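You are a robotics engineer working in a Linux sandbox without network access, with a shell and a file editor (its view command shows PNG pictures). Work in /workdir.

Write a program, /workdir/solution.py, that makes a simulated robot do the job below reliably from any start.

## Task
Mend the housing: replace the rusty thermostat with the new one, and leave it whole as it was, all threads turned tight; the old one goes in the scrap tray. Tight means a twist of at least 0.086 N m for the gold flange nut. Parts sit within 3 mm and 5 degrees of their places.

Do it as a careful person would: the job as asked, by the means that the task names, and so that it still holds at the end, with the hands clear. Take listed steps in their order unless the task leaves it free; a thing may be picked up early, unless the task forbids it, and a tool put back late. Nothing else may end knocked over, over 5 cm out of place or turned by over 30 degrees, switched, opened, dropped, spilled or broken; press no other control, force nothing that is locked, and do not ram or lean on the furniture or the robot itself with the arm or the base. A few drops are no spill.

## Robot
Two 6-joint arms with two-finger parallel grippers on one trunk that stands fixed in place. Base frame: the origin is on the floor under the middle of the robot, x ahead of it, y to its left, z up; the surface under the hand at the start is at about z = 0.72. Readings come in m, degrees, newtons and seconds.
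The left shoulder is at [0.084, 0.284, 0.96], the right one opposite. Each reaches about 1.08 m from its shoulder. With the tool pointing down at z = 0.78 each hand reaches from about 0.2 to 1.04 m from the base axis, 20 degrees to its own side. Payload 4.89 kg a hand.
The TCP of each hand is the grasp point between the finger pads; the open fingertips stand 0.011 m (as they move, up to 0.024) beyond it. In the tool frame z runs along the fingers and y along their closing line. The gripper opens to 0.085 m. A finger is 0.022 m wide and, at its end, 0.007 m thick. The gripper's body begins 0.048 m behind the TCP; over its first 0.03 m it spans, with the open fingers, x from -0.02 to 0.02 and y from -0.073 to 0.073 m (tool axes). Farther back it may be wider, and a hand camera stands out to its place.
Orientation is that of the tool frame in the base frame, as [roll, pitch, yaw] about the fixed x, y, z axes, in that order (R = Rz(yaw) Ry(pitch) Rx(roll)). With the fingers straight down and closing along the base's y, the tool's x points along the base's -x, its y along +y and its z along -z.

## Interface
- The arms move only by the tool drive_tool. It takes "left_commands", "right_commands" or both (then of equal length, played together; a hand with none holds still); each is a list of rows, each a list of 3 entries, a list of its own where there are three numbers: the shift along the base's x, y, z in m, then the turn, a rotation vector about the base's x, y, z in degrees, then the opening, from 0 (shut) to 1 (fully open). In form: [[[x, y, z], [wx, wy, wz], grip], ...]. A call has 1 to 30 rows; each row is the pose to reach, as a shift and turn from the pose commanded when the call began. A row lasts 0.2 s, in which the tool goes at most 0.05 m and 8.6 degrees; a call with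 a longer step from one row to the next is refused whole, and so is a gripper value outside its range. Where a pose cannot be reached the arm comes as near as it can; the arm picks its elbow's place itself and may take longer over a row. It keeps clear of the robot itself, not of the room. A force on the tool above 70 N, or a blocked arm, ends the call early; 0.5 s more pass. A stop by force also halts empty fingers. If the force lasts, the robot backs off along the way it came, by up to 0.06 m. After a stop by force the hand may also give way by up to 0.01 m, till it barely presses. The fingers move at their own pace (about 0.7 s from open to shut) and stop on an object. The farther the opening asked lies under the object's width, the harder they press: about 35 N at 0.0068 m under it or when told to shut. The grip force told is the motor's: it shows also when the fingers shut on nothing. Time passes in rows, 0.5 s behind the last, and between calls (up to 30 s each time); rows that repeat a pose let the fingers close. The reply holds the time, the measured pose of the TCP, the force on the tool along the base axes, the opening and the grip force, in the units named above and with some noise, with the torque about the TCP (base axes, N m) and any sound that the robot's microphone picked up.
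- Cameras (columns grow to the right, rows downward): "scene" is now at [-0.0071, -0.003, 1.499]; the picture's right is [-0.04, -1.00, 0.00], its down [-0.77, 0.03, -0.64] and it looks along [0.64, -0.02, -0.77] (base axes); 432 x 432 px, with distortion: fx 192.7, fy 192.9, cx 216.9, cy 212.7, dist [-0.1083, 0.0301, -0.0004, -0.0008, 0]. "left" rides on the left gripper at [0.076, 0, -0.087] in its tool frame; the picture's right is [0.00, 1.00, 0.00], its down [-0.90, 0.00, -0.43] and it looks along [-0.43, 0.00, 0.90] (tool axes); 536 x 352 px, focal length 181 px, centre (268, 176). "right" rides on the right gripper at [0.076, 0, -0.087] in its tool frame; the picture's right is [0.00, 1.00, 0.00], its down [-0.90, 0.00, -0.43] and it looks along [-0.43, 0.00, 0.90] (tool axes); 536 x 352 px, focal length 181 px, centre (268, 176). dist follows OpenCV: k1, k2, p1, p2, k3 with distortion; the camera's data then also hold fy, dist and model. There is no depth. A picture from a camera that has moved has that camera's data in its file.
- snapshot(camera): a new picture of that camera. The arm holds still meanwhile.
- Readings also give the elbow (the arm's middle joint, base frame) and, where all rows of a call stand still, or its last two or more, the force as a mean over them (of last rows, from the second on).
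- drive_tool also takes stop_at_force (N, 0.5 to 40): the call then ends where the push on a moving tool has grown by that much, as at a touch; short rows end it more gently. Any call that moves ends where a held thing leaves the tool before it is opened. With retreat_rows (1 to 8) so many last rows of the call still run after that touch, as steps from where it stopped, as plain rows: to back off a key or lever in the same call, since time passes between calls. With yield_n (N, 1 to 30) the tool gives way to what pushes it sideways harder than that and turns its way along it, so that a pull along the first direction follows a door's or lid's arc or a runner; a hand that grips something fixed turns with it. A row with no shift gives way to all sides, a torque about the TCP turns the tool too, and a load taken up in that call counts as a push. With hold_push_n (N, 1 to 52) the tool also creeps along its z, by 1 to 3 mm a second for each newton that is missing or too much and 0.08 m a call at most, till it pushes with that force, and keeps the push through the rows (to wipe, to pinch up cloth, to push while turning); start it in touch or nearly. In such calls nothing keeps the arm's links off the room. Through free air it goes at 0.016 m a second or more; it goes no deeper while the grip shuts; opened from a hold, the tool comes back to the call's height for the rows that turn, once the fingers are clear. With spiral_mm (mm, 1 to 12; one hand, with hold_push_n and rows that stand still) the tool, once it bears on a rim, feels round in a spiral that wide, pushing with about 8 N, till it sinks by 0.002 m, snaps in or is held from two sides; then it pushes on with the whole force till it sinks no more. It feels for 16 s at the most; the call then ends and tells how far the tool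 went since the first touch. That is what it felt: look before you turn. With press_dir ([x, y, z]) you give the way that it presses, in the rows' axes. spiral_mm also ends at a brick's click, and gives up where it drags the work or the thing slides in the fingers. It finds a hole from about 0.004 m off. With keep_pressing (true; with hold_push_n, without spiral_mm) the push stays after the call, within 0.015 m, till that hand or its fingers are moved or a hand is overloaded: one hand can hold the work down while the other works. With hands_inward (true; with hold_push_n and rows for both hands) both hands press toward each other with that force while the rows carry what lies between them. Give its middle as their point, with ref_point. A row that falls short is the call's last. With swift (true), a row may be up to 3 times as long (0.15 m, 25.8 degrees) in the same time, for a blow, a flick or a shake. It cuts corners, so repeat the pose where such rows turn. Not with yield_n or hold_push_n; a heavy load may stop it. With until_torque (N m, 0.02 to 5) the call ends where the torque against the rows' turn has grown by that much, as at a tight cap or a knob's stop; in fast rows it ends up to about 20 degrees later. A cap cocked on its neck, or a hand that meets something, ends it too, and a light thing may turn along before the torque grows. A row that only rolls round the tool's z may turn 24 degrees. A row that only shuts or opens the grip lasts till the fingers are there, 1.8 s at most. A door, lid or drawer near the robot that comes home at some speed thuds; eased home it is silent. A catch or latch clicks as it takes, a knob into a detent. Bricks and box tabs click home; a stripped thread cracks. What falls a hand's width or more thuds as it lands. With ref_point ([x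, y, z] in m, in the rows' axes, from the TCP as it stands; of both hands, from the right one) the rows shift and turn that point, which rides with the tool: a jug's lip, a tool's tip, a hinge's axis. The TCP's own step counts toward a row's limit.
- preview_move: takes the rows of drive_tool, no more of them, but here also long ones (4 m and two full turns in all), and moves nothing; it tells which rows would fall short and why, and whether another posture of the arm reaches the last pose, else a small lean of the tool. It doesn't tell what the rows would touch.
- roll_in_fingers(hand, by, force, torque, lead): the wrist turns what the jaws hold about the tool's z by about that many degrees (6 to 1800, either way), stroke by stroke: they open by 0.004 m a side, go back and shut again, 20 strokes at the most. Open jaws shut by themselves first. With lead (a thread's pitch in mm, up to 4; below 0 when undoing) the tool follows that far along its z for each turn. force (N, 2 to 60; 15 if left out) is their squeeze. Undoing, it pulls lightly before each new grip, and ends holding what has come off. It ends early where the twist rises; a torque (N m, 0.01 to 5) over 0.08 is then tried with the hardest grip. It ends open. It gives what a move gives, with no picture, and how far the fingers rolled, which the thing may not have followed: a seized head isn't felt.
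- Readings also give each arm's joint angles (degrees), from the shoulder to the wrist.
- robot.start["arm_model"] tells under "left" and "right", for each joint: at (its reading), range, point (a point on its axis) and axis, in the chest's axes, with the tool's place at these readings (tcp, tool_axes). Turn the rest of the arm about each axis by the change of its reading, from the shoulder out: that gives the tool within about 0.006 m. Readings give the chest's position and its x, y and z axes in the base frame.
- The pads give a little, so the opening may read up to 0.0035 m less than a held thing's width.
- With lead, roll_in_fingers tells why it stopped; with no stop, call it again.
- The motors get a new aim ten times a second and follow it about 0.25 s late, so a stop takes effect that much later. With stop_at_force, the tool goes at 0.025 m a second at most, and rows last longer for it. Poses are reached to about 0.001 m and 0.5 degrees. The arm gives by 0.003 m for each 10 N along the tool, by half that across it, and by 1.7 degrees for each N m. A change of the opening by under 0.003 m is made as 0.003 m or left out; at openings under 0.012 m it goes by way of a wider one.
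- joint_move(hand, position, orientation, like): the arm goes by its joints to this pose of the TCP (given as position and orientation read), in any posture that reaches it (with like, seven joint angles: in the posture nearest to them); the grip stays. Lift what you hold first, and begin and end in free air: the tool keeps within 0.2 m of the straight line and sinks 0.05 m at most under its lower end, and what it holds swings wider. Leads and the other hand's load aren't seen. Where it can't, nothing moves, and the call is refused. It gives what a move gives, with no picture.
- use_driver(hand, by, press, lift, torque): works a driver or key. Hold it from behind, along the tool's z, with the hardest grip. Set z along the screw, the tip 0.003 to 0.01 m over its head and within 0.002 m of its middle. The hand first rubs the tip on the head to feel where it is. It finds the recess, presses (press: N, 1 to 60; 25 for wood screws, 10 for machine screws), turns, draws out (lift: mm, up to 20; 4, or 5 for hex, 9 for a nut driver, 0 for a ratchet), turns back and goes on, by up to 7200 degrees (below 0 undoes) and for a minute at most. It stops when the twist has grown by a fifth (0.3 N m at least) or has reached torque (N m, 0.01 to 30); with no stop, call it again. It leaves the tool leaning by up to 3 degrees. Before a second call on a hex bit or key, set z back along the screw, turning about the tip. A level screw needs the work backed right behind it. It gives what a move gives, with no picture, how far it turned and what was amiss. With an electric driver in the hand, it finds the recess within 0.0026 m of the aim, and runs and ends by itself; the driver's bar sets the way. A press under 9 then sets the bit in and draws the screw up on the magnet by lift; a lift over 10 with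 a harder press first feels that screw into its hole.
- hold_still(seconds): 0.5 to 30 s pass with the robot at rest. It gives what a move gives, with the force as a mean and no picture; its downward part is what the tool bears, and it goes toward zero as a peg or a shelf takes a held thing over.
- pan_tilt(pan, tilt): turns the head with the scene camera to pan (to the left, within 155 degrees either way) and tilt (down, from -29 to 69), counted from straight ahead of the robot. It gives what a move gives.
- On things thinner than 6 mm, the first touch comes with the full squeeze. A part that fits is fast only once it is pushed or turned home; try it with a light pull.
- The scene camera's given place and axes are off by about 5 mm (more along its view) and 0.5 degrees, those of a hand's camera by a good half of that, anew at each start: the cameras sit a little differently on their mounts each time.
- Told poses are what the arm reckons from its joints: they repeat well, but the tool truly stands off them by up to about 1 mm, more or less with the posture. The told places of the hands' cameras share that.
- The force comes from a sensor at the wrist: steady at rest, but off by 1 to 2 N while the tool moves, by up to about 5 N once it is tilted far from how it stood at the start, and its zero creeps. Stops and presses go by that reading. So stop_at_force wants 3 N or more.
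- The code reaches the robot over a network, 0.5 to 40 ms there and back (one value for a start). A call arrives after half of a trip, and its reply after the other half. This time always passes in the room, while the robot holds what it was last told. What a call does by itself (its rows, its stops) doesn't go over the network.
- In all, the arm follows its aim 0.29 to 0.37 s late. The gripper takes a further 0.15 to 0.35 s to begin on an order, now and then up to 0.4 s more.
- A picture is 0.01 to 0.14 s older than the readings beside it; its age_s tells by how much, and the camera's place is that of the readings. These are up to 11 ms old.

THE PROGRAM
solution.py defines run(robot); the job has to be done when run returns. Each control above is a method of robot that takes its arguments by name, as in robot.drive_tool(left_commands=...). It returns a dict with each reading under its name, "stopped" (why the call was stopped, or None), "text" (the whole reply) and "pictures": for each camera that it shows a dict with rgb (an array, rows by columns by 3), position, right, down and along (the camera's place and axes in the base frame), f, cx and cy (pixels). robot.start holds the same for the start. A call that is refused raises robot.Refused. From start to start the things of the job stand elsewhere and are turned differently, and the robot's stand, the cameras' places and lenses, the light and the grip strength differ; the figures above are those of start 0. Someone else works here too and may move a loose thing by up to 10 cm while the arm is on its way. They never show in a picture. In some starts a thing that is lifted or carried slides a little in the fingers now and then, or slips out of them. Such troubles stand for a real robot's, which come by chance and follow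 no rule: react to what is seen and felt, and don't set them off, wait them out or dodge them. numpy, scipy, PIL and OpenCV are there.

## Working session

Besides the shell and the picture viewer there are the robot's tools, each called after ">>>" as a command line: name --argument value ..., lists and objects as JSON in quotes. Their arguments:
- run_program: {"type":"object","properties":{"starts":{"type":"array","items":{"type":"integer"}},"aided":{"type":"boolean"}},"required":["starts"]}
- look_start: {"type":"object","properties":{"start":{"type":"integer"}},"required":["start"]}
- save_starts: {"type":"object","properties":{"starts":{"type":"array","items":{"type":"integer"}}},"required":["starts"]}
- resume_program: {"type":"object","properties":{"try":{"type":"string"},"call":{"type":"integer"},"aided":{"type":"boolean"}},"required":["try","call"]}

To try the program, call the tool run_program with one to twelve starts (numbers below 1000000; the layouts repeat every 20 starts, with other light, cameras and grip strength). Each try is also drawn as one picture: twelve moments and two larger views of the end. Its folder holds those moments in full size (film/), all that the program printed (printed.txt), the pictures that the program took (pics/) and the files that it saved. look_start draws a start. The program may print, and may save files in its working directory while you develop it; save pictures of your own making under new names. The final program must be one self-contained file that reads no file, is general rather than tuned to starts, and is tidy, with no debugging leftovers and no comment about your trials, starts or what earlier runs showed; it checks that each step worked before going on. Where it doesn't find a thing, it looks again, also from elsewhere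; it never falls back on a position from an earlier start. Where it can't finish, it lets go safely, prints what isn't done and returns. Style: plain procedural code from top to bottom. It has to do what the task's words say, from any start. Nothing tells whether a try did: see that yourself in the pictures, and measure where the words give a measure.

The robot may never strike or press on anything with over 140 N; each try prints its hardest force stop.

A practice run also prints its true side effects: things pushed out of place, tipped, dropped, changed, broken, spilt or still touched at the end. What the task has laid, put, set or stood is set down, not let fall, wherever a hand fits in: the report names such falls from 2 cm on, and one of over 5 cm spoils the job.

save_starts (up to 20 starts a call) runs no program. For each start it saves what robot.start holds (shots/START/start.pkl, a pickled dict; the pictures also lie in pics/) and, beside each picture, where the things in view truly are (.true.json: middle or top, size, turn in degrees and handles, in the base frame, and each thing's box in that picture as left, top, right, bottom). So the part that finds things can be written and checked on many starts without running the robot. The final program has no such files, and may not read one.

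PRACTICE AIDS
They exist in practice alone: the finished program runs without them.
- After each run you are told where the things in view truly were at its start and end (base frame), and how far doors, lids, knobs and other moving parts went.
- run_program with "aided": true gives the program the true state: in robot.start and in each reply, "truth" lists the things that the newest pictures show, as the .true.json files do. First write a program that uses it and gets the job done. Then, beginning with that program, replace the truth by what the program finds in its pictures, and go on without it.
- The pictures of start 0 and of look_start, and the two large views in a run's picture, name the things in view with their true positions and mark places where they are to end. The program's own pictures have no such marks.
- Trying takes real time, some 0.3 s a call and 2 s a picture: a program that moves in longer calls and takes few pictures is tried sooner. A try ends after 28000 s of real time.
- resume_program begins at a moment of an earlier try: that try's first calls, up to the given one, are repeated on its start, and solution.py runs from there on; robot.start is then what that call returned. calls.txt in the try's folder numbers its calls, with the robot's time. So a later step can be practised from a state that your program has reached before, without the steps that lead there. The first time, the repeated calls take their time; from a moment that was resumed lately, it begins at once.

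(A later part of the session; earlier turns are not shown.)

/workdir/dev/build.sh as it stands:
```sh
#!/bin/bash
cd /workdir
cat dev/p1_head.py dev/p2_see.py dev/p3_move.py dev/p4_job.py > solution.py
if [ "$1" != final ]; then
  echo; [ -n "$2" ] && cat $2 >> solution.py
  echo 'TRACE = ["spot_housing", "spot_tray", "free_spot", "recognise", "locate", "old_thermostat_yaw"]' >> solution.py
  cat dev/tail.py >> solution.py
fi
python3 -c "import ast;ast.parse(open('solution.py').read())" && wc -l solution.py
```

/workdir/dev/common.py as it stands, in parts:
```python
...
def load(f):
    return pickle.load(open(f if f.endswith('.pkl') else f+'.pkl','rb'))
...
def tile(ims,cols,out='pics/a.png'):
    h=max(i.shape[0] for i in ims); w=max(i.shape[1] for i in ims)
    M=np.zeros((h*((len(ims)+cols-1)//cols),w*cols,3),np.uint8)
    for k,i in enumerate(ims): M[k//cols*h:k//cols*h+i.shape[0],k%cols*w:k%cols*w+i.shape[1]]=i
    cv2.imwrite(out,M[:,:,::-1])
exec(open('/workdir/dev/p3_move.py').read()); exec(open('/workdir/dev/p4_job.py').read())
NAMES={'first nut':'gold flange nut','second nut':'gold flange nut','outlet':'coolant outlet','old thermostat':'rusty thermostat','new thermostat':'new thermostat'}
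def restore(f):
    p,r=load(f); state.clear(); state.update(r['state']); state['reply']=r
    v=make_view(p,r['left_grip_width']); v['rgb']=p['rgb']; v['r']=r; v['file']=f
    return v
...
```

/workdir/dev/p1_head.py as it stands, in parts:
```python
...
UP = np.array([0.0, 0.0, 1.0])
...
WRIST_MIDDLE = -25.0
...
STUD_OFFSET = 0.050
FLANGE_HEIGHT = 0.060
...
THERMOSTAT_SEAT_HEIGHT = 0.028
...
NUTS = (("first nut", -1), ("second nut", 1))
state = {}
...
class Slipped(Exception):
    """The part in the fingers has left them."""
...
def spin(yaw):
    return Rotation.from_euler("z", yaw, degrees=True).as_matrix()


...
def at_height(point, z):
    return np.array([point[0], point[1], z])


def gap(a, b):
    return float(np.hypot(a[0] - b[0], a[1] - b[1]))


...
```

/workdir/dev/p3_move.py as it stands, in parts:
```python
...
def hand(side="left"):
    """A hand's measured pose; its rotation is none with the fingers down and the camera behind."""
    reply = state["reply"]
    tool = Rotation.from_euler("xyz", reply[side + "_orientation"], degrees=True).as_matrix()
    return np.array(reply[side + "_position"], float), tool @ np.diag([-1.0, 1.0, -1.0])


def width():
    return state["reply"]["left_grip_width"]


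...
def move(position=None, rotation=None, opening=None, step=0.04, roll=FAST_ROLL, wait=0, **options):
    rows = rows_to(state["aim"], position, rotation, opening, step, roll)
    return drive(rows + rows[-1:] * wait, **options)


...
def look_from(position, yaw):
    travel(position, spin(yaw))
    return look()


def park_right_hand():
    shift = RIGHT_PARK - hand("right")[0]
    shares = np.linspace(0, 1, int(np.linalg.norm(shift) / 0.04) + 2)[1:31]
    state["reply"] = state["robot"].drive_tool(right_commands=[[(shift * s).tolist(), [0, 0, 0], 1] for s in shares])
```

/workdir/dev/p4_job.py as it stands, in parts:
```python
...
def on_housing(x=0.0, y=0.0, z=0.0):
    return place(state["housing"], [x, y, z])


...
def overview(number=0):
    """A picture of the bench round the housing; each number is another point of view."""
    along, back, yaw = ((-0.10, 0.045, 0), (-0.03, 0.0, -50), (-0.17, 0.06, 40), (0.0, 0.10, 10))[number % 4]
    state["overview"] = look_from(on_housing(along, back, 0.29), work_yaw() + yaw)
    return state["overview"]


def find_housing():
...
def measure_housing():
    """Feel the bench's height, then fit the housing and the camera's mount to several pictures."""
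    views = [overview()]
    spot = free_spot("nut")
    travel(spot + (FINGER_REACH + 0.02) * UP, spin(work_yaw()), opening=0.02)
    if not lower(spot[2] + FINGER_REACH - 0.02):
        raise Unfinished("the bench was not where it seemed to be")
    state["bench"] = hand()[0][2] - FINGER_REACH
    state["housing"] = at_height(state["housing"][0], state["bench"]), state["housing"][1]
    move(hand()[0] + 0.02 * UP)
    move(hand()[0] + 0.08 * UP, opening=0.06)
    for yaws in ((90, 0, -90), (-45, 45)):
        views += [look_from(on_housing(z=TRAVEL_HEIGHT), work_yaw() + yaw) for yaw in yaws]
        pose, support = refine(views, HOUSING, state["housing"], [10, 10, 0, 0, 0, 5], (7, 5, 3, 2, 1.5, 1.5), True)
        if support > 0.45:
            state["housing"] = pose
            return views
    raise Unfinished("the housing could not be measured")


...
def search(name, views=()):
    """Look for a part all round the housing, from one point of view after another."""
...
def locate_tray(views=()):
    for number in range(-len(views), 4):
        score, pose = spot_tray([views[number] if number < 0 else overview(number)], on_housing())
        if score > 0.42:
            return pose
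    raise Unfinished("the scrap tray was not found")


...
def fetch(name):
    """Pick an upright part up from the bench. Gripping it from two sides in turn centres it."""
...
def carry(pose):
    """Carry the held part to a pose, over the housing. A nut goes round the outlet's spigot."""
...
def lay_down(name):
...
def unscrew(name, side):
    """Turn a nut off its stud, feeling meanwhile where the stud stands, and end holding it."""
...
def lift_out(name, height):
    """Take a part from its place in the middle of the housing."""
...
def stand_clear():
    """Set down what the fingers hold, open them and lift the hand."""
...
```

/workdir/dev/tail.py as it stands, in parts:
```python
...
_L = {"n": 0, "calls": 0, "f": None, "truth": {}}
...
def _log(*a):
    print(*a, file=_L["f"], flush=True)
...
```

```bash
cd /workdir; for f in $(grep -l "left the tool" runs/012*/log.txt); do echo == $f; grep -B4 -A2 "left the tool" $f | cut -c1-230; done; echo; grep -A40 "lift_out>look held=outlet" runs/012_start22/log.txt | cut -c1-250
```

```text
== runs/012_start13/log.txt
#125 t250.8 handle>fetch>take>shut_on [0.5038, 0.147, 0.7868] y57.9 F [-0.2, 0.2, 0.0] Tz 0.01 w 0.014 g 39.1  
#126 t252.8 handle>fetch [0.5037, 0.1469, 0.7868] y-32.2 F [0.0, 0.3, 0.3] Tz 0.01 w 0.0226 g 0.0  
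#127 t254.1 handle>fetch>shut_on [0.5037, 0.1469, 0.7868] y-32.2 F [-0.1, 0.6, 0.2] Tz 0.01 w 0.014 g 38.9  
#128 PIC v024 handle>fetch>look held=new thermostat new thermostat [0.504, 0.147, 0.746] y177 t0 z0.720
#129 t255.6 handle>fit>seat>carry>travel [0.5035, 0.1467, 0.881] y-32.2 F [-0.3, 0.1, 0.0] Tz -0.01 w 0.0 g 31.2 STOP stopped in row 5 (left hand): the held thing left the tool; the commanded pose is now the measured one 
#130 PIC v025 handle>look held=None new thermostat [0.502, 0.147, 0.745] y173 t0 z0.720
#131 t257.6 handle>retrieve>look_from>travel [0.5036, 0.1468, 0.89] y-145.1 F [-0.8, 0.4, -0.9] Tz 0.0 w 0.0 g 30.9  
--
#199 t343.4 handle>fetch>take>shut_on [0.5417, 0.0899, 0.747] y29.8 F [-0.4, 0.1, 0.2] Tz 0.02 w 0.0144 g 39.0  
#200 t345.0 handle>fetch [0.5418, 0.0899, 0.747] y-0.3 F [-0.7, 0.1, 0.2] Tz 0.02 w 0.0211 g 0.0  
#201 t346.2 handle>fetch>shut_on [0.5418, 0.0899, 0.747] y-0.2 F [-0.7, 0.3, 0.2] Tz 0.03 w 0.0133 g 39.0  
#202 PIC v049 handle>fetch>look held=first nut gold flange nut [0.541, 0.09, 0.726] y-31 t2 z0.720
#203 t348.9 handle>screw_on>seat>carry>travel [0.5793, 0.0345, 0.8446] y-44.9 F [-0.7, 0.3, -0.1] Tz -0.01 w 0.0 g 28.1 STOP stopped in row 12 (left hand): the held thing left the tool; the commanded pose is now the measured one [
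#204 PIC v050 handle>look held=None gold flange nut [0.549, 0.079, 0.727] y89 t101 z0.715
#205 t350.9 handle>retrieve>look_from>travel [0.5796, 0.0341, 0.8908] y-145.2 F [-0.3, 0.3, -0.5] Tz -0.01 w 0.0 g 28.3  
== runs/012_start20/log.txt
#125 t263.2 handle>fetch>take>shut_on [0.6916, 0.1935, 0.7872] y21.9 F [0.9, -0.1, 0.4] Tz 0.01 w 0.0139 g 44.8  
#126 t265.4 handle>fetch [0.6916, 0.1935, 0.7872] y-68.1 F [0.8, 0.0, 0.5] Tz 0.0 w 0.0228 g 0.0  
#127 t266.9 handle>fetch>shut_on [0.6916, 0.1935, 0.7873] y-68.1 F [1.0, 0.1, 0.4] Tz 0.0 w 0.0139 g 44.1  
#128 PIC v024 handle>fetch>look held=new thermostat new thermostat [0.692, 0.193, 0.746] y22 t0 z0.720
#129 t269.1 handle>fit>seat>carry>travel [0.6966, 0.181, 0.8853] y-104.9 F [1.0, 0.1, -0.4] Tz 0.0 w 0.0 g 35.8 STOP stopped in row 8 (left hand): the held thing left the tool; the commanded pose is now the measured one ['heard: t
#130 PIC v025 handle>look held=None new thermostat [0.71, 0.198, 0.745] y17 t0 z0.720
#131 t270.7 handle>retrieve>look_from>travel [0.6967, 0.1807, 0.8901] y-145.0 F [1.5, 0.1, 0.0] Tz -0.01 w 0.0 g 36.2  

#92 PIC v013 handle>lift_out>look held=outlet coolant outlet [0.668, 0.148, 0.824] y-135 t1 z0.794
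   = free_spot outlet [0.5728 0.2486 0.7202]
#93 t210.8 handle>lay_down>carry>travel [0.5747, 0.2485, 0.8057] y-44.8 F [-1.3, 1.3, 24.3] Tz 0.03 w 0.0326 g 38.6  
#94 t211.6 handle>lay_down>carry>travel>settle [0.5742, 0.2483, 0.798] y-44.9 F [-0.5, 0.1, 29.4] Tz -0.02 w 0.0326 g 38.8  
#95 t212.5 handle>lay_down>carry>travel>settle [0.5733, 0.2486, 0.795] y-44.8 F [0.3, 1.3, 29.0] Tz 0.01 w 0.0326 g 37.7  
#96 PIC v014 handle>lay_down>check_hold>look held=outlet coolant outlet [0.587, 0.233, 0.764] y-134 t38 z0.719
#97 t213.5 handle>lay_down>put_down>lower [0.5736, 0.2486, 0.7931] y-44.9 F [0.1, 0.4, -1.0] Tz 0.0 w 0.0326 g 36.9 STOP stopped in row 2 (left hand): force; the commanded pose now lies on the row's line, as far along as the tool got 
#98 t217.2 handle>lay_down>overview>look_from>travel [0.5676, 0.1091, 1.0115] y-44.8 F [0.2, 0.5, -1.0] Tz -0.02 w 0.0326 g 37.3  
#99 t218.0 handle>lay_down>overview>look_from>travel>settle [0.5665, 0.1104, 1.0104] y-44.8 F [0.5, -0.1, -0.7] Tz 0.0 w 0.0326 g 36.7  
#100 PIC v015 handle>lay_down>overview>look_from>look held=outlet coolant outlet [0.58, 0.095, 0.982] y-134 t38 z0.937
   = free_spot outlet [ 0.4328 -0.1114  0.7202]
#101 t222.6 handle>lay_down>carry>travel [0.4327, -0.1111, 0.7959] y-44.9 F [0.5, 0.0, -1.2] Tz 0.01 w 0.0326 g 37.0  
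#102 PIC v016 handle>lay_down>check_hold>look held=outlet coolant outlet [0.446, -0.126, 0.767] y-134 t38 z0.723
#103 t223.9 handle>lay_down>put_down>lower [0.4329, -0.1111, 0.7923] y-44.9 F [-0.1, -0.4, 0.6] Tz 0.03 w 0.0326 g 37.4 STOP stopped in row 3 (left hand): force; the commanded pose now lies on the row's line, as far along as the tool got 
#104 t229.7 handle>lay_down>overview>look_from>travel [0.6477, 0.1279, 1.0102] y-94.7 F [-0.1, -0.5, -1.2] Tz -0.02 w 0.0326 g 37.3  
#105 PIC v017 handle>lay_down>overview>look_from>look held=outlet coolant outlet [0.645, 0.107, 0.982] y176 t38 z0.937
   = free_spot outlet [0.5408 0.2366 0.7202]
#106 t234.2 handle>lay_down>carry>travel [0.5411, 0.2372, 0.7958] y-45.1 F [-0.1, -0.3, -0.5] Tz 0.02 w 0.0326 g 37.2  
#107 PIC v018 handle>lay_down>check_hold>look held=outlet coolant outlet [0.555, 0.222, 0.767] y-134 t38 z0.722
#108 t235.4 handle>lay_down>put_down>lower [0.5412, 0.237, 0.7923] y-45.1 F [0.3, -0.1, 0.8] Tz 0.01 w 0.0326 g 37.0 STOP stopped in row 3 (left hand): force; the commanded pose now lies on the row's line, as far along as the tool got 
#109 t239.7 handle>lay_down>overview>look_from>travel [0.5061, 0.0708, 1.0099] y-5.0 F [0.0, 0.2, -0.6] Tz 0.0 w 0.0326 g 37.1  
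#110 PIC v019 handle>lay_down>overview>look_from>look held=outlet coolant outlet [0.526, 0.068, 0.981] y-94 t38 z0.937
   = free_spot outlet [ 0.4008 -0.0834  0.7202]
#111 t244.2 handle>lay_down>carry>travel [0.4005, -0.0829, 0.7958] y-44.8 F [0.2, 0.0, -0.9] Tz 0.01 w 0.0326 g 37.4  
#112 PIC v020 handle>lay_down>check_hold>look held=outlet coolant outlet [0.414, -0.098, 0.767] y-134 t37 z0.722
#113 t245.3 handle>lay_down>put_down>lower [0.4007, -0.083, 0.7923] y-44.8 F [0.4, -0.6, 0.7] Tz 0.02 w 0.0326 g 37.6 STOP stopped in row 3 (left hand): force; the commanded pose now lies on the row's line, as far along as the tool got 
#114 t251.2 handle>lay_down>overview>look_from>travel [0.5975, 0.2203, 1.0102] y-35.1 F [-0.2, -1.0, -1.1] Tz 0.02 w 0.0326 g 37.0  
#115 t252.0 handle>lay_down>overview>look_from>travel>settle [0.5985, 0.219, 1.01] y-34.7 F [-0.2, 0.0, -1.0] Tz 0.01 w 0.0326 g 36.6  
#116 PIC v021 handle>lay_down>overview>look_from>look held=outlet coolant outlet [0.615, 0.207, 0.981] y-122 t36 z0.935
   = free_spot outlet [0.6008 0.2566 0.7202]
#117 t255.5 stand_clear>lay_down>carry>travel [0.6004, 0.2562, 0.7955] y-44.6 F [0.0, -0.1, -0.6] Tz 0.03 w 0.0326 g 36.5  
#118 PIC v022 stand_clear>lay_down>check_hold>look held=outlet coolant outlet [0.614, 0.241, 0.767] y-132 t36 z0.721
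#119 t256.8 stand_clear>lay_down>put_down>lower [0.6011, 0.2564, 0.7924] y-44.6 F [0.0, -0.1, 0.0] Tz 0.01 w 0.0326 g 36.8 STOP stopped in row 3 (left hand): force; the commanded pose now lies on the row's line, as far along as the tool got 
#120 t260.4 stand_clear>lay_down>overview>look_from>travel [0.5668, 0.1094, 1.01] y-44.6 F [0.3, 0.0, -1.2] Tz -0.01 w 0.0326 g 36.5  
#121 PIC v023 stand_clear>lay_down>overview>look_from>look held=outlet coolant outlet [0.58, 0.094, 0.981] y-132 t36 z0.935
   = free_spot outlet [0.5808 0.2806 0.7202]
#122 t264.3 stand_clear>lay_down>carry>travel [0.581, 0.2802, 0.7951] y-44.6 F [0.3, -0.5, -0.5] Tz 0.0 w 0.0326 g 36.4  
#123 PIC v024 stand_clear>lay_down>check_hold>look held=outlet coolant outlet [0.595, 0.265, 0.766] y-132 t36 z0.721
#124 t265.5 stand_clear>lay_down>put_down>lower [0.5811, 0.2805, 0.7924] y-44.6 F [0.4, 0.1, 0.6] Tz -0.01 w 0.0326 g 36.6 STOP stopped in row 3 (left hand): force; the commanded pose now lies on the row's line, as far along as the tool got 
#125 t269.9 stand_clear>lay_down>overview>look_from>travel [0.648, 0.1262, 1.0099] y-94.5 F [0.5, -0.2, -0.9] Tz 0.01 w 0.0326 g 36.4  
#126 t270.7 stand_clear>lay_down>overview>look_from>travel>settle [0.6482, 0.1276, 1.0107] y-95.0 F [-0.1, -0.3, -1.2] Tz 0.0 w 0.0326 g 36.6  
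```

```bash
cd /workdir; grep -B8 "lift_out>look held=outlet" runs/012_start22/log.txt | cut -c1-250;  sed -n '/#203 /,/#225 /p' runs/012_start13/log.txt | cut -c1-200; grep -h "heard" runs/012*/log.txt | sed 's/.*\[.heard/heard/' | sort | uniq -c; echo; grep -A12 "lift_out>look held=old" runs/012_start14/log.txt | cut -c1-200; grep "tray \[" runs/012_start14/log.txt | sed 's/\(PIC [^ ]* [^ ]*\).*scrap tray/\1 tray/' | cut -c1-140; grep "lay_down>put_down>lower" runs/012_start14/log.txt | cut -c1-150
```

```text
#84 t197.8 overview>look_from>travel [0.5657, 0.1096, 1.0096] y-44.8 F [0.5, 0.3, -0.5] Tz -0.01 w 0.0258 g 0.0  
#85 PIC v012 overview>look_from>look held=None 
#86 t200.3 handle>lift_out>travel [0.669, 0.1485, 0.8798] y-44.8 F [-0.2, 0.0, 0.0] Tz -0.01 w 0.052 g 0.0  
#87 t201.3 handle>lift_out>take [0.6694, 0.1485, 0.8512] y-44.8 F [0.1, 0.1, -0.1] Tz 0.01 w 0.052 g 0.0  
#88 t202.7 handle>lift_out>take>lower [0.6694, 0.1485, 0.8354] y-44.8 F [-0.1, 0.2, 0.1] Tz 0.01 w 0.052 g 0.0  
#89 t204.8 handle>lift_out>take>shut_on [0.6693, 0.1485, 0.8355] y-44.8 F [0.2, 0.0, 0.0] Tz 0.01 w 0.0326 g 38.3  
#90 t205.8 handle>lift_out [0.6693, 0.1485, 0.8387] y-44.8 F [-0.1, 0.1, -0.9] Tz -0.01 w 0.0326 g 38.3  
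#91 t207.8 handle>lift_out [0.6686, 0.1487, 0.873] y-44.8 F [0.1, -0.2, -1.3] Tz 0.0 w 0.0326 g 24.7  
#92 PIC v013 handle>lift_out>look held=outlet coolant outlet [0.668, 0.148, 0.824] y-135 t1 z0.794
#203 t348.9 handle>screw_on>seat>carry>travel [0.5793, 0.0345, 0.8446] y-44.9 F [-0.7, 0.3, -0.1] Tz -0.01 w 0.0 g 28.1 STOP stopped in row 12 (left hand): the held thing left the tool; the commanded 
#204 PIC v050 handle>look held=None gold flange nut [0.549, 0.079, 0.727] y89 t101 z0.715
#205 t350.9 handle>retrieve>look_from>travel [0.5796, 0.0341, 0.8908] y-145.2 F [-0.3, 0.3, -0.5] Tz -0.01 w 0.0 g 28.3  
#206 PIC v051 handle>retrieve>look_from>look held=None 
#207 t352.4 handle>retrieve>look_from>travel [0.5797, 0.0342, 0.8908] y-79.9 F [-0.4, 0.2, -0.4] Tz -0.01 w 0.0 g 27.8  
#208 PIC v052 handle>retrieve>look_from>look held=None 
#209 t353.9 handle>retrieve>look_from>travel [0.5794, 0.0342, 0.8906] y-14.9 F [-0.5, 0.0, -0.4] Tz 0.0 w 0.0 g 28.0  
#210 PIC v053 handle>retrieve>look_from>look held=None 
#211 t355.3 handle>retrieve>look_from>travel [0.5795, 0.0342, 0.8907] y50.1 F [-0.4, 0.3, -0.1] Tz -0.01 w 0.0 g 28.2  
#212 PIC v054 handle>retrieve>look_from>look held=None 
#213 t358.0 handle>retrieve>fetch>locate>travel [0.5793, 0.0343, 0.8118] y25.0 F [-3.6, 1.6, 10.8] Tz -0.01 w 0.0257 g 0.2  
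#214 t358.8 handle>retrieve>fetch>locate>travel>settle [0.5801, 0.0328, 0.8116] y24.9 F [-4.2, 0.6, 18.9] Tz -0.02 w 0.0265 g 0.8  
#215 t359.6 handle>retrieve>fetch>locate>travel>settle [0.5794, 0.0342, 0.8116] y24.7 F [-5.5, 1.1, 27.6] Tz -0.03 w 0.0261 g 0.2  
#216 t360.7 handle>retrieve>fetch>locate>travel>settle [0.5802, 0.0331, 0.8117] y24.8 F [-7.0, -2.4, 37.0] Tz -0.21 w 0.0269 g 2.1  
#217 PIC v055 handle>retrieve>fetch>locate>look held=None 
#218 t362.2 handle>retrieve>fetch>locate [0.5771, 0.0371, 0.7782] y-44.2 F [-1.0, -0.2, -5.8] Tz -0.01 w 0.0277 g 0.5  
#219 PIC v056 handle>retrieve>fetch>locate>look held=None coolant outlet [0.633, 0.041, 0.809] y-135 t0 z0.780
   = recognise first nut None
   = recognise first nut None
#220 t364.2 handle>retrieve>fetch>locate>search>overview>look_from>travel [0.5294, 0.0038, 0.9989] y-44.7 F [-0.1, -0.2, -0.5] Tz -0.01 w 0.0261 g 0.1  
#221 t365.1 handle>retrieve>fetch>locate>search>overview>look_from>travel>settle [0.5294, 0.0031, 1.0099] y-45.2 F [0.0, 0.6, -0.6] Tz -0.01 w 0.0261 g 0.0  
#222 PIC v057 handle>retrieve>fetch>locate>search>overview>look_from>look held=None coolant outlet [0.634, 0.042, 0.809] y-135 t0 z0.780
   = recognise first nut [0.5497 0.08   0.7203] y0.0 t0.0
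#223 t368.1 handle>retrieve>fetch>locate>travel [0.5492, 0.0807, 0.8072] y40.2 F [-0.8, 0.2, 0.1] Tz 0.01 w 0.0261 g 0.0  
#224 PIC v058 handle>retrieve>fetch>locate>look held=None 
#225 t369.5 handle>retrieve>fetch>locate [0.5494, 0.0807, 0.7864] y-30.2 F [-0.4, 0.4, 0.2] Tz 0.03 w 0.0261 g 0.0  
      2 heard: thud']

#111 PIC v019 handle>lift_out>look held=old thermostat rusty thermostat [0.703, 0.113, 0.843] y-135 t0 z0.818
#112 t235.9 handle>scrap>carry>travel [0.5001, -0.0279, 0.8854] y-45.1 F [1.0, 0.4, -0.9] Tz 0.03 w 0.0139 g 20.5  
#113 PIC v020 handle>scrap>look held=old thermostat rusty thermostat [0.499, -0.028, 0.844] y-135 t0 z0.818
   = spot_tray  (0.726, [ 0.4972 -0.028   0.7206] y60.0 t0.0)
#114 t237.4 handle>scrap [0.5002, -0.0277, 0.8254] y-45.1 F [0.5, 0.5, -0.5] Tz 0.01 w 0.0139 g 20.5  
#115 t240.2 handle>scrap>put_down>lower [0.5009, -0.0283, 0.7915] y-45.1 F [1.1, 0.4, 0.6] Tz 0.01 w 0.0139 g 20.2 STOP stopped in row 11 (left hand): force; the commanded pose now lies on the row's l
#116 t241.4 handle>scrap>put_down>release>let_go [0.5009, -0.0283, 0.7914] y-45.1 F [0.6, 0.6, -0.1] Tz 0.02 w 0.0299 g 0.1  
#117 t242.4 handle>scrap>put_down>release [0.5002, -0.0282, 0.8262] y-45.1 F [0.3, 0.0, -0.6] Tz 0.03 w 0.0299 g 0.1  
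#118 PIC v021 handle>scrap>put_down>look held=None rusty thermostat [0.5, -0.028, 0.749] y-135 t0 z0.724
#119 t245.1 handle>fetch>locate>travel [0.4997, 0.1546, 0.8425] y-20.0 F [0.4, -0.2, -0.4] Tz 0.03 w 0.0299 g 0.1  
#120 PIC v022 handle>fetch>locate>look held=None 
#121 t246.6 handle>fetch>locate [0.4987, 0.1546, 0.8221] y-90.2 F [0.8, 0.3, 0.5] Tz 0.03 w 0.0299 g 0.1  
#122 PIC v023 handle>fetch>locate>look held=None 
#3 PIC v001 find_housing>look_from>look tray [0.501, -0.026, 0.735] y-116 t0 z0.720
#11 PIC v003 measure_housing>look_from>look tray [0.499, -0.028, 0.735] y-117 t0 z0.720
#46 t104.7 handle>lay_down>put_down>lower [0.6089, 0.0252, 0.7474] y-44.8 F [0.9, 0.3, 0.5] Tz 0.02 w 0.0128 g 20.9 STOP stopped in row 8 (left hand):
#80 t193.4 handle>lay_down>put_down>lower [0.573, 0.1008, 0.7468] y-44.8 F [-0.2, 0.3, 1.1] Tz 0.03 w 0.0128 g 20.5 STOP stopped in row 8 (left hand):
#95 t213.3 handle>lay_down>put_down>lower [0.6168, 0.2176, 0.7748] y-44.8 F [0.5, -0.2, 0.3] Tz 0.02 w 0.0328 g 21.2 STOP stopped in row 8 (left hand)
```

```bash
cd /workdir; sed -n '1,16p' runs/012_start14/log.txt | cut -c1-170; cat > dev/t12.py <<'E'
from common import *
ims=[]
for f in ['runs/012_start14/v002.pkl','runs/012_start22/v013.pkl','runs/012_start22/v014.pkl','runs/012_start13/v051.pkl','runs/012_start13/v052.pkl','runs/012_start13/v053.pkl','runs/012_start13/v058.pkl','runs/012_start13/v059.pkl','runs/012_start22/v030.pkl']:
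    v=restore(f); ims.append((255*(v['rgb']/255.)**0.7).astype(np.uint8))
tile(ims,3)
E
python3 dev/t12.py
```

```text
#1 t2.5 park_right_hand [0.5846, 0.3857, 1.027] y0.1 F [0.0, -0.5, -0.1] Tz 0.02 w 0.0853 g 0.1  
#2 t5.5 find_housing>look_from>travel [0.6199, 0.0596, 1.0498] y-45.1 F [-0.2, 0.5, -0.6] Tz 0.02 w 0.0853 g 0.1  
#3 PIC v001 find_housing>look_from>look held=None new thermostat [0.498, 0.154, 0.745] y129 t0 z0.720; coolant outlet [0.704, 0.112, 0.809] y-135 t0 z0.780; gold flange n
   = spot_housing  (0.637, [0.704 0.114 0.72 ] y44.0 t0.0)
#4 t7.5 measure_housing>overview>look_from>travel [0.6007, 0.0774, 1.0103] y-46.2 F [0.2, 0.5, -0.1] Tz 0.02 w 0.0853 g 0.1  
#5 PIC v002 measure_housing>overview>look_from>look held=None 
   = free_spot outlet [0.604 0.21  0.72 ]
   = free_spot nut [0.608 0.026 0.72 ]
#6 t10.8 measure_housing>travel [0.6075, 0.0264, 0.7638] y-46.2 F [0.4, 0.0, 0.3] Tz 0.01 w 0.02 g 0.1  
#7 t12.7 measure_housing>lower [0.608, 0.0265, 0.7446] y-46.2 F [0.1, -0.3, 0.7] Tz 0.03 w 0.02 g 0.0 STOP stopped in row 7 (left hand): force; the commanded pose now lie
#8 t13.5 measure_housing [0.6079, 0.0265, 0.7645] y-46.2 F [0.7, 0.2, -0.6] Tz 0.01 w 0.02 g 0.0  
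#9 t15.4 measure_housing [0.6082, 0.0264, 0.8443] y-46.2 F [0.2, 0.4, -1.0] Tz 0.02 w 0.06 g 0.1  
#10 t17.8 measure_housing>look_from>travel [0.7042, 0.1141, 0.8808] y44.0 F [0.1, 0.2, -0.2] Tz 0.01 w 0.06 g 0.1  
#11 PIC v003 measure_housing>look_from>look held=None scrap tray [0.499, -0.028, 0.735] y-117 t0 z0.720
#12 t19.5 measure_housing>look_from>travel [0.7039, 0.1138, 0.8805] y-46.0 F [-0.2, 0.8, -0.2] Tz 0.02 w 0.06 g 0.0  
#13 PIC v004 measure_housing>look_from>look held=None 
```

View /workdir/pics/a.png

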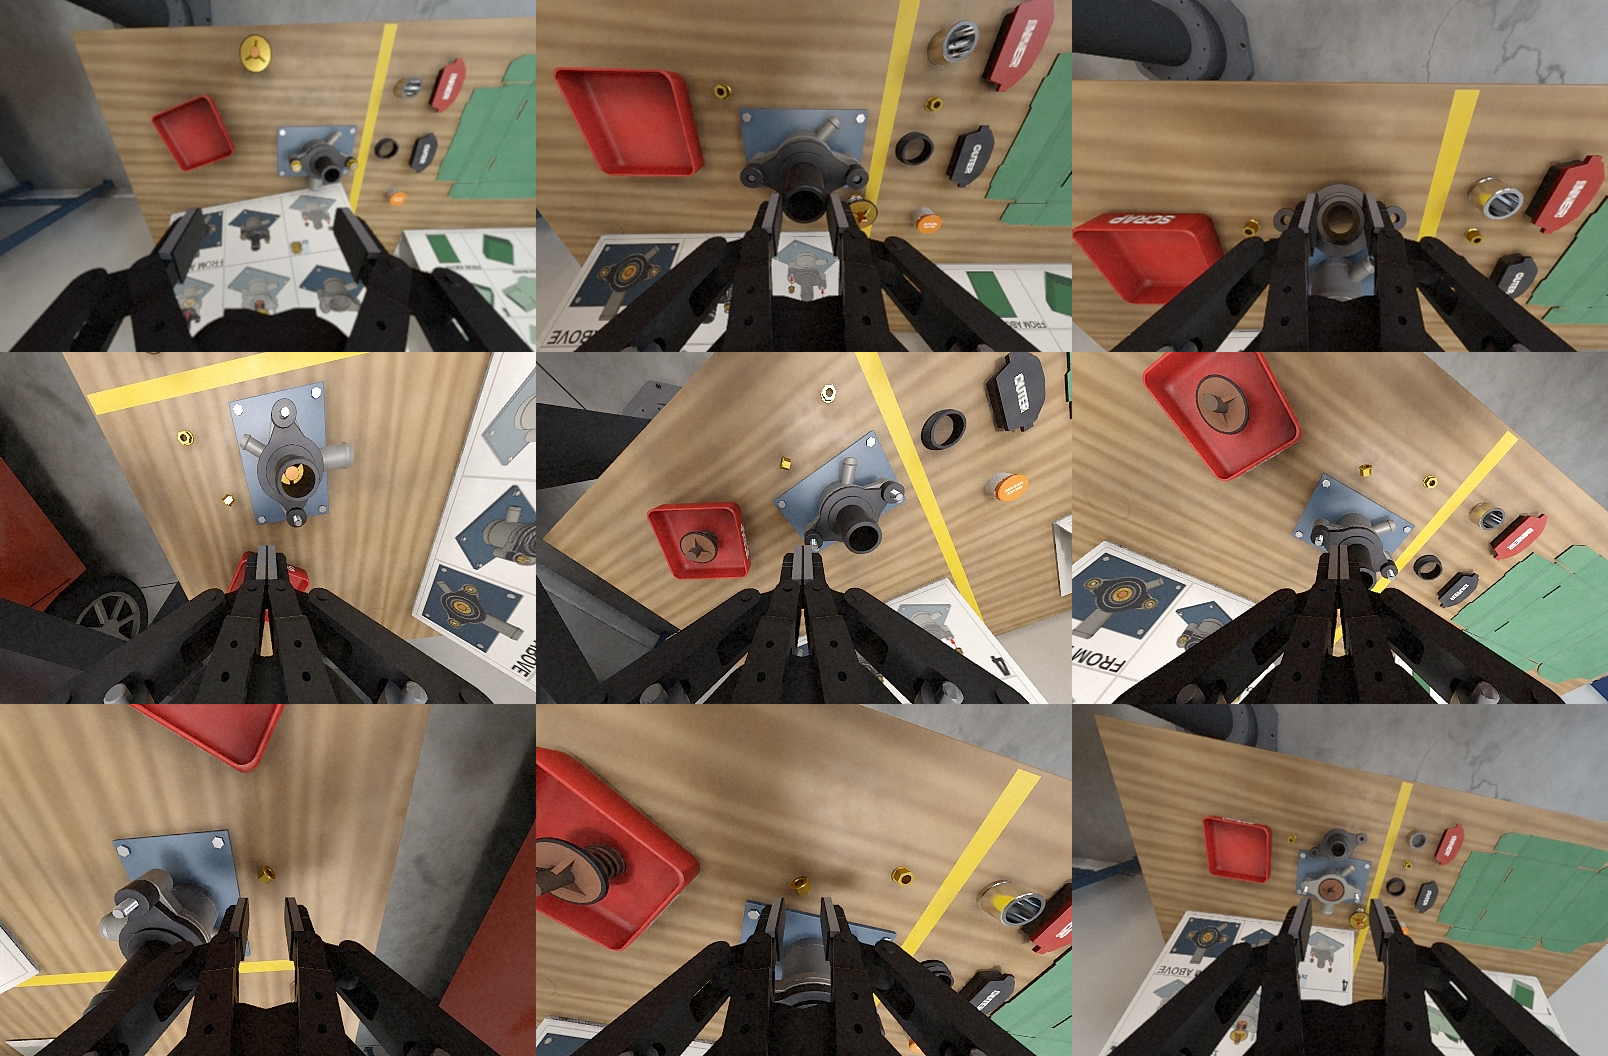

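```bash
cd /workdir; cat > dev/drops.py <<'E'


# ---- practice only: let parts fall on the way, and photograph them
_rng = {}
_plain_drive = drive
def drive(rows, **options):
    if state["held"] and _rng.get("left") is not None:
        at = state["aim"][0]
        for i, row in enumerate(rows):
            _rng["left"] -= np.linalg.norm(row[0] - at)
            at = row[0]
            if _rng["left"] < 0:
                name, _rng["left"], wide = state["held"], None, width() + 0.008
                state["held"] = None
                _log("   DROP", name, "at", row[0] - on_housing())
                _plain_drive(rows[:max(i - 1, 0)] + [(r[0], r[1], wide) for r in (rows + rows[-1:] * 3)[max(i - 1, 0):i + 3]])
                move(opening=0.0)
                raise Slipped(name)
    return _plain_drive(rows, **options)

def _photos(name):
    where = hand()[0]
    move(at_height(where, state["bench"] + 0.15), opening=0.06)
    for yaw in (-135, -45, 45, 135):
        look_from(at_height(where, state["bench"] + 0.15), WRIST_MIDDLE + yaw)
    tr = {"first nut": "gold flange nut", "second nut": "gold flange nut", "outlet": "coolant outlet", "old thermostat": "rusty thermostat", "new thermostat": "new thermostat"}[name]
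    seen = []
    for k in range(_L["n"] - 3, _L["n"] + 1):
        seen += [t for t in pickle.load(open("v%03d.pkl" % k, "rb"))[1]["truth"] if t["name"] == tr and "centre" in t]
    seen = [t for t in seen if all(gap(t["centre"], p[0]) > 0.005 for o, p in state["places"].items() if o != name)]
    if name == "first nut" and 1 not in state["studs"]:
        seen = [t for t in seen if gap(t["centre"], on_housing(STUD_OFFSET)) > 0.005]
    if seen:
        t = min(seen, key=lambda t: gap(t["centre"], where))
        _log("   LIES", name, (np.array(t["centre"]) - on_housing()) @ state["housing"][1], "tilt", t["tilt"], "yaw", t["yaw"], "from", (where - on_housing()) @ state["housing"][1])
        z = 0.135 if gap(t["centre"], on_housing()) < 0.13 else 0.085
        for yaw in (-135, -45, 45, 135):
            look_from(at_height(t["centre"], state["bench"] + z), WRIST_MIDDLE + yaw)
        state["places"][name] = at_height(t["centre"], state["bench"]), spin(t["yaw"])
    else:
        _log("   LIES", name, "unseen")

def _try(name, get, put, length):
    try:
        _rng["left"] = length
        get()
        put()
        return True
    except Slipped:
        state["held"] = None
        _photos(name)
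    except Unfinished as e:
        _log("   gave up", e)
        stand_clear()
    _rng["left"] = None
    return False

def mend():
    g = np.random.default_rng(int(abs(hand()[0][0]) * 1e4 + abs(hand("right")[0][1]) * 1e7))
    park_right_hand()
    find_housing()
    state["places"]["new thermostat"] = search("new thermostat", measure_housing())
    early = g.random() < 0.6
    for name, side in NUTS:
        _try(name, lambda: unscrew(name, side), lambda: lay_down(name), g.uniform(0.005, 0.09) if early else None)
    overview()
    if not _try("outlet", lambda: lift_out("outlet", FLANGE_HEIGHT), lambda: lay_down("outlet"), g.uniform(0.03, 0.13) if g.random() < 0.35 else None):
        return
    state["tray"] = locate_tray()
    _try("old thermostat", lambda: lift_out("old thermostat", THERMOSTAT_SEAT_HEIGHT), scrap, g.uniform(0.04, 0.22))
    for name, z in (("new thermostat", 0.028), ("outlet", 0.06)) + (() if early else (("first nut", 0.08), ("second nut", 0.08))):
        far = gap(state["places"][name][0], on_housing())
        _try(name, lambda: fetch(name), lambda: carry((on_housing(z=0.098), state["housing"][1])), g.uniform(0.08, 0.09 + far - (0.05 if "nut" in name else 0)))
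E
python3 - <<'E'
p=open('/workdir/dev/p4_job.py').read()
p=p.replace('''    move(hand()[0] + 0.02 * UP)
    move(hand()[0] + 0.08 * UP, opening=0.06)
''','''    move(hand()[0] + 0.1 * UP)
    move(opening=0.06)
''')
open('/workdir/dev/p4_job.py','w').write(p)
E
dev/build.sh dev dev/drops.py
```

```text
1165 solution.py
```

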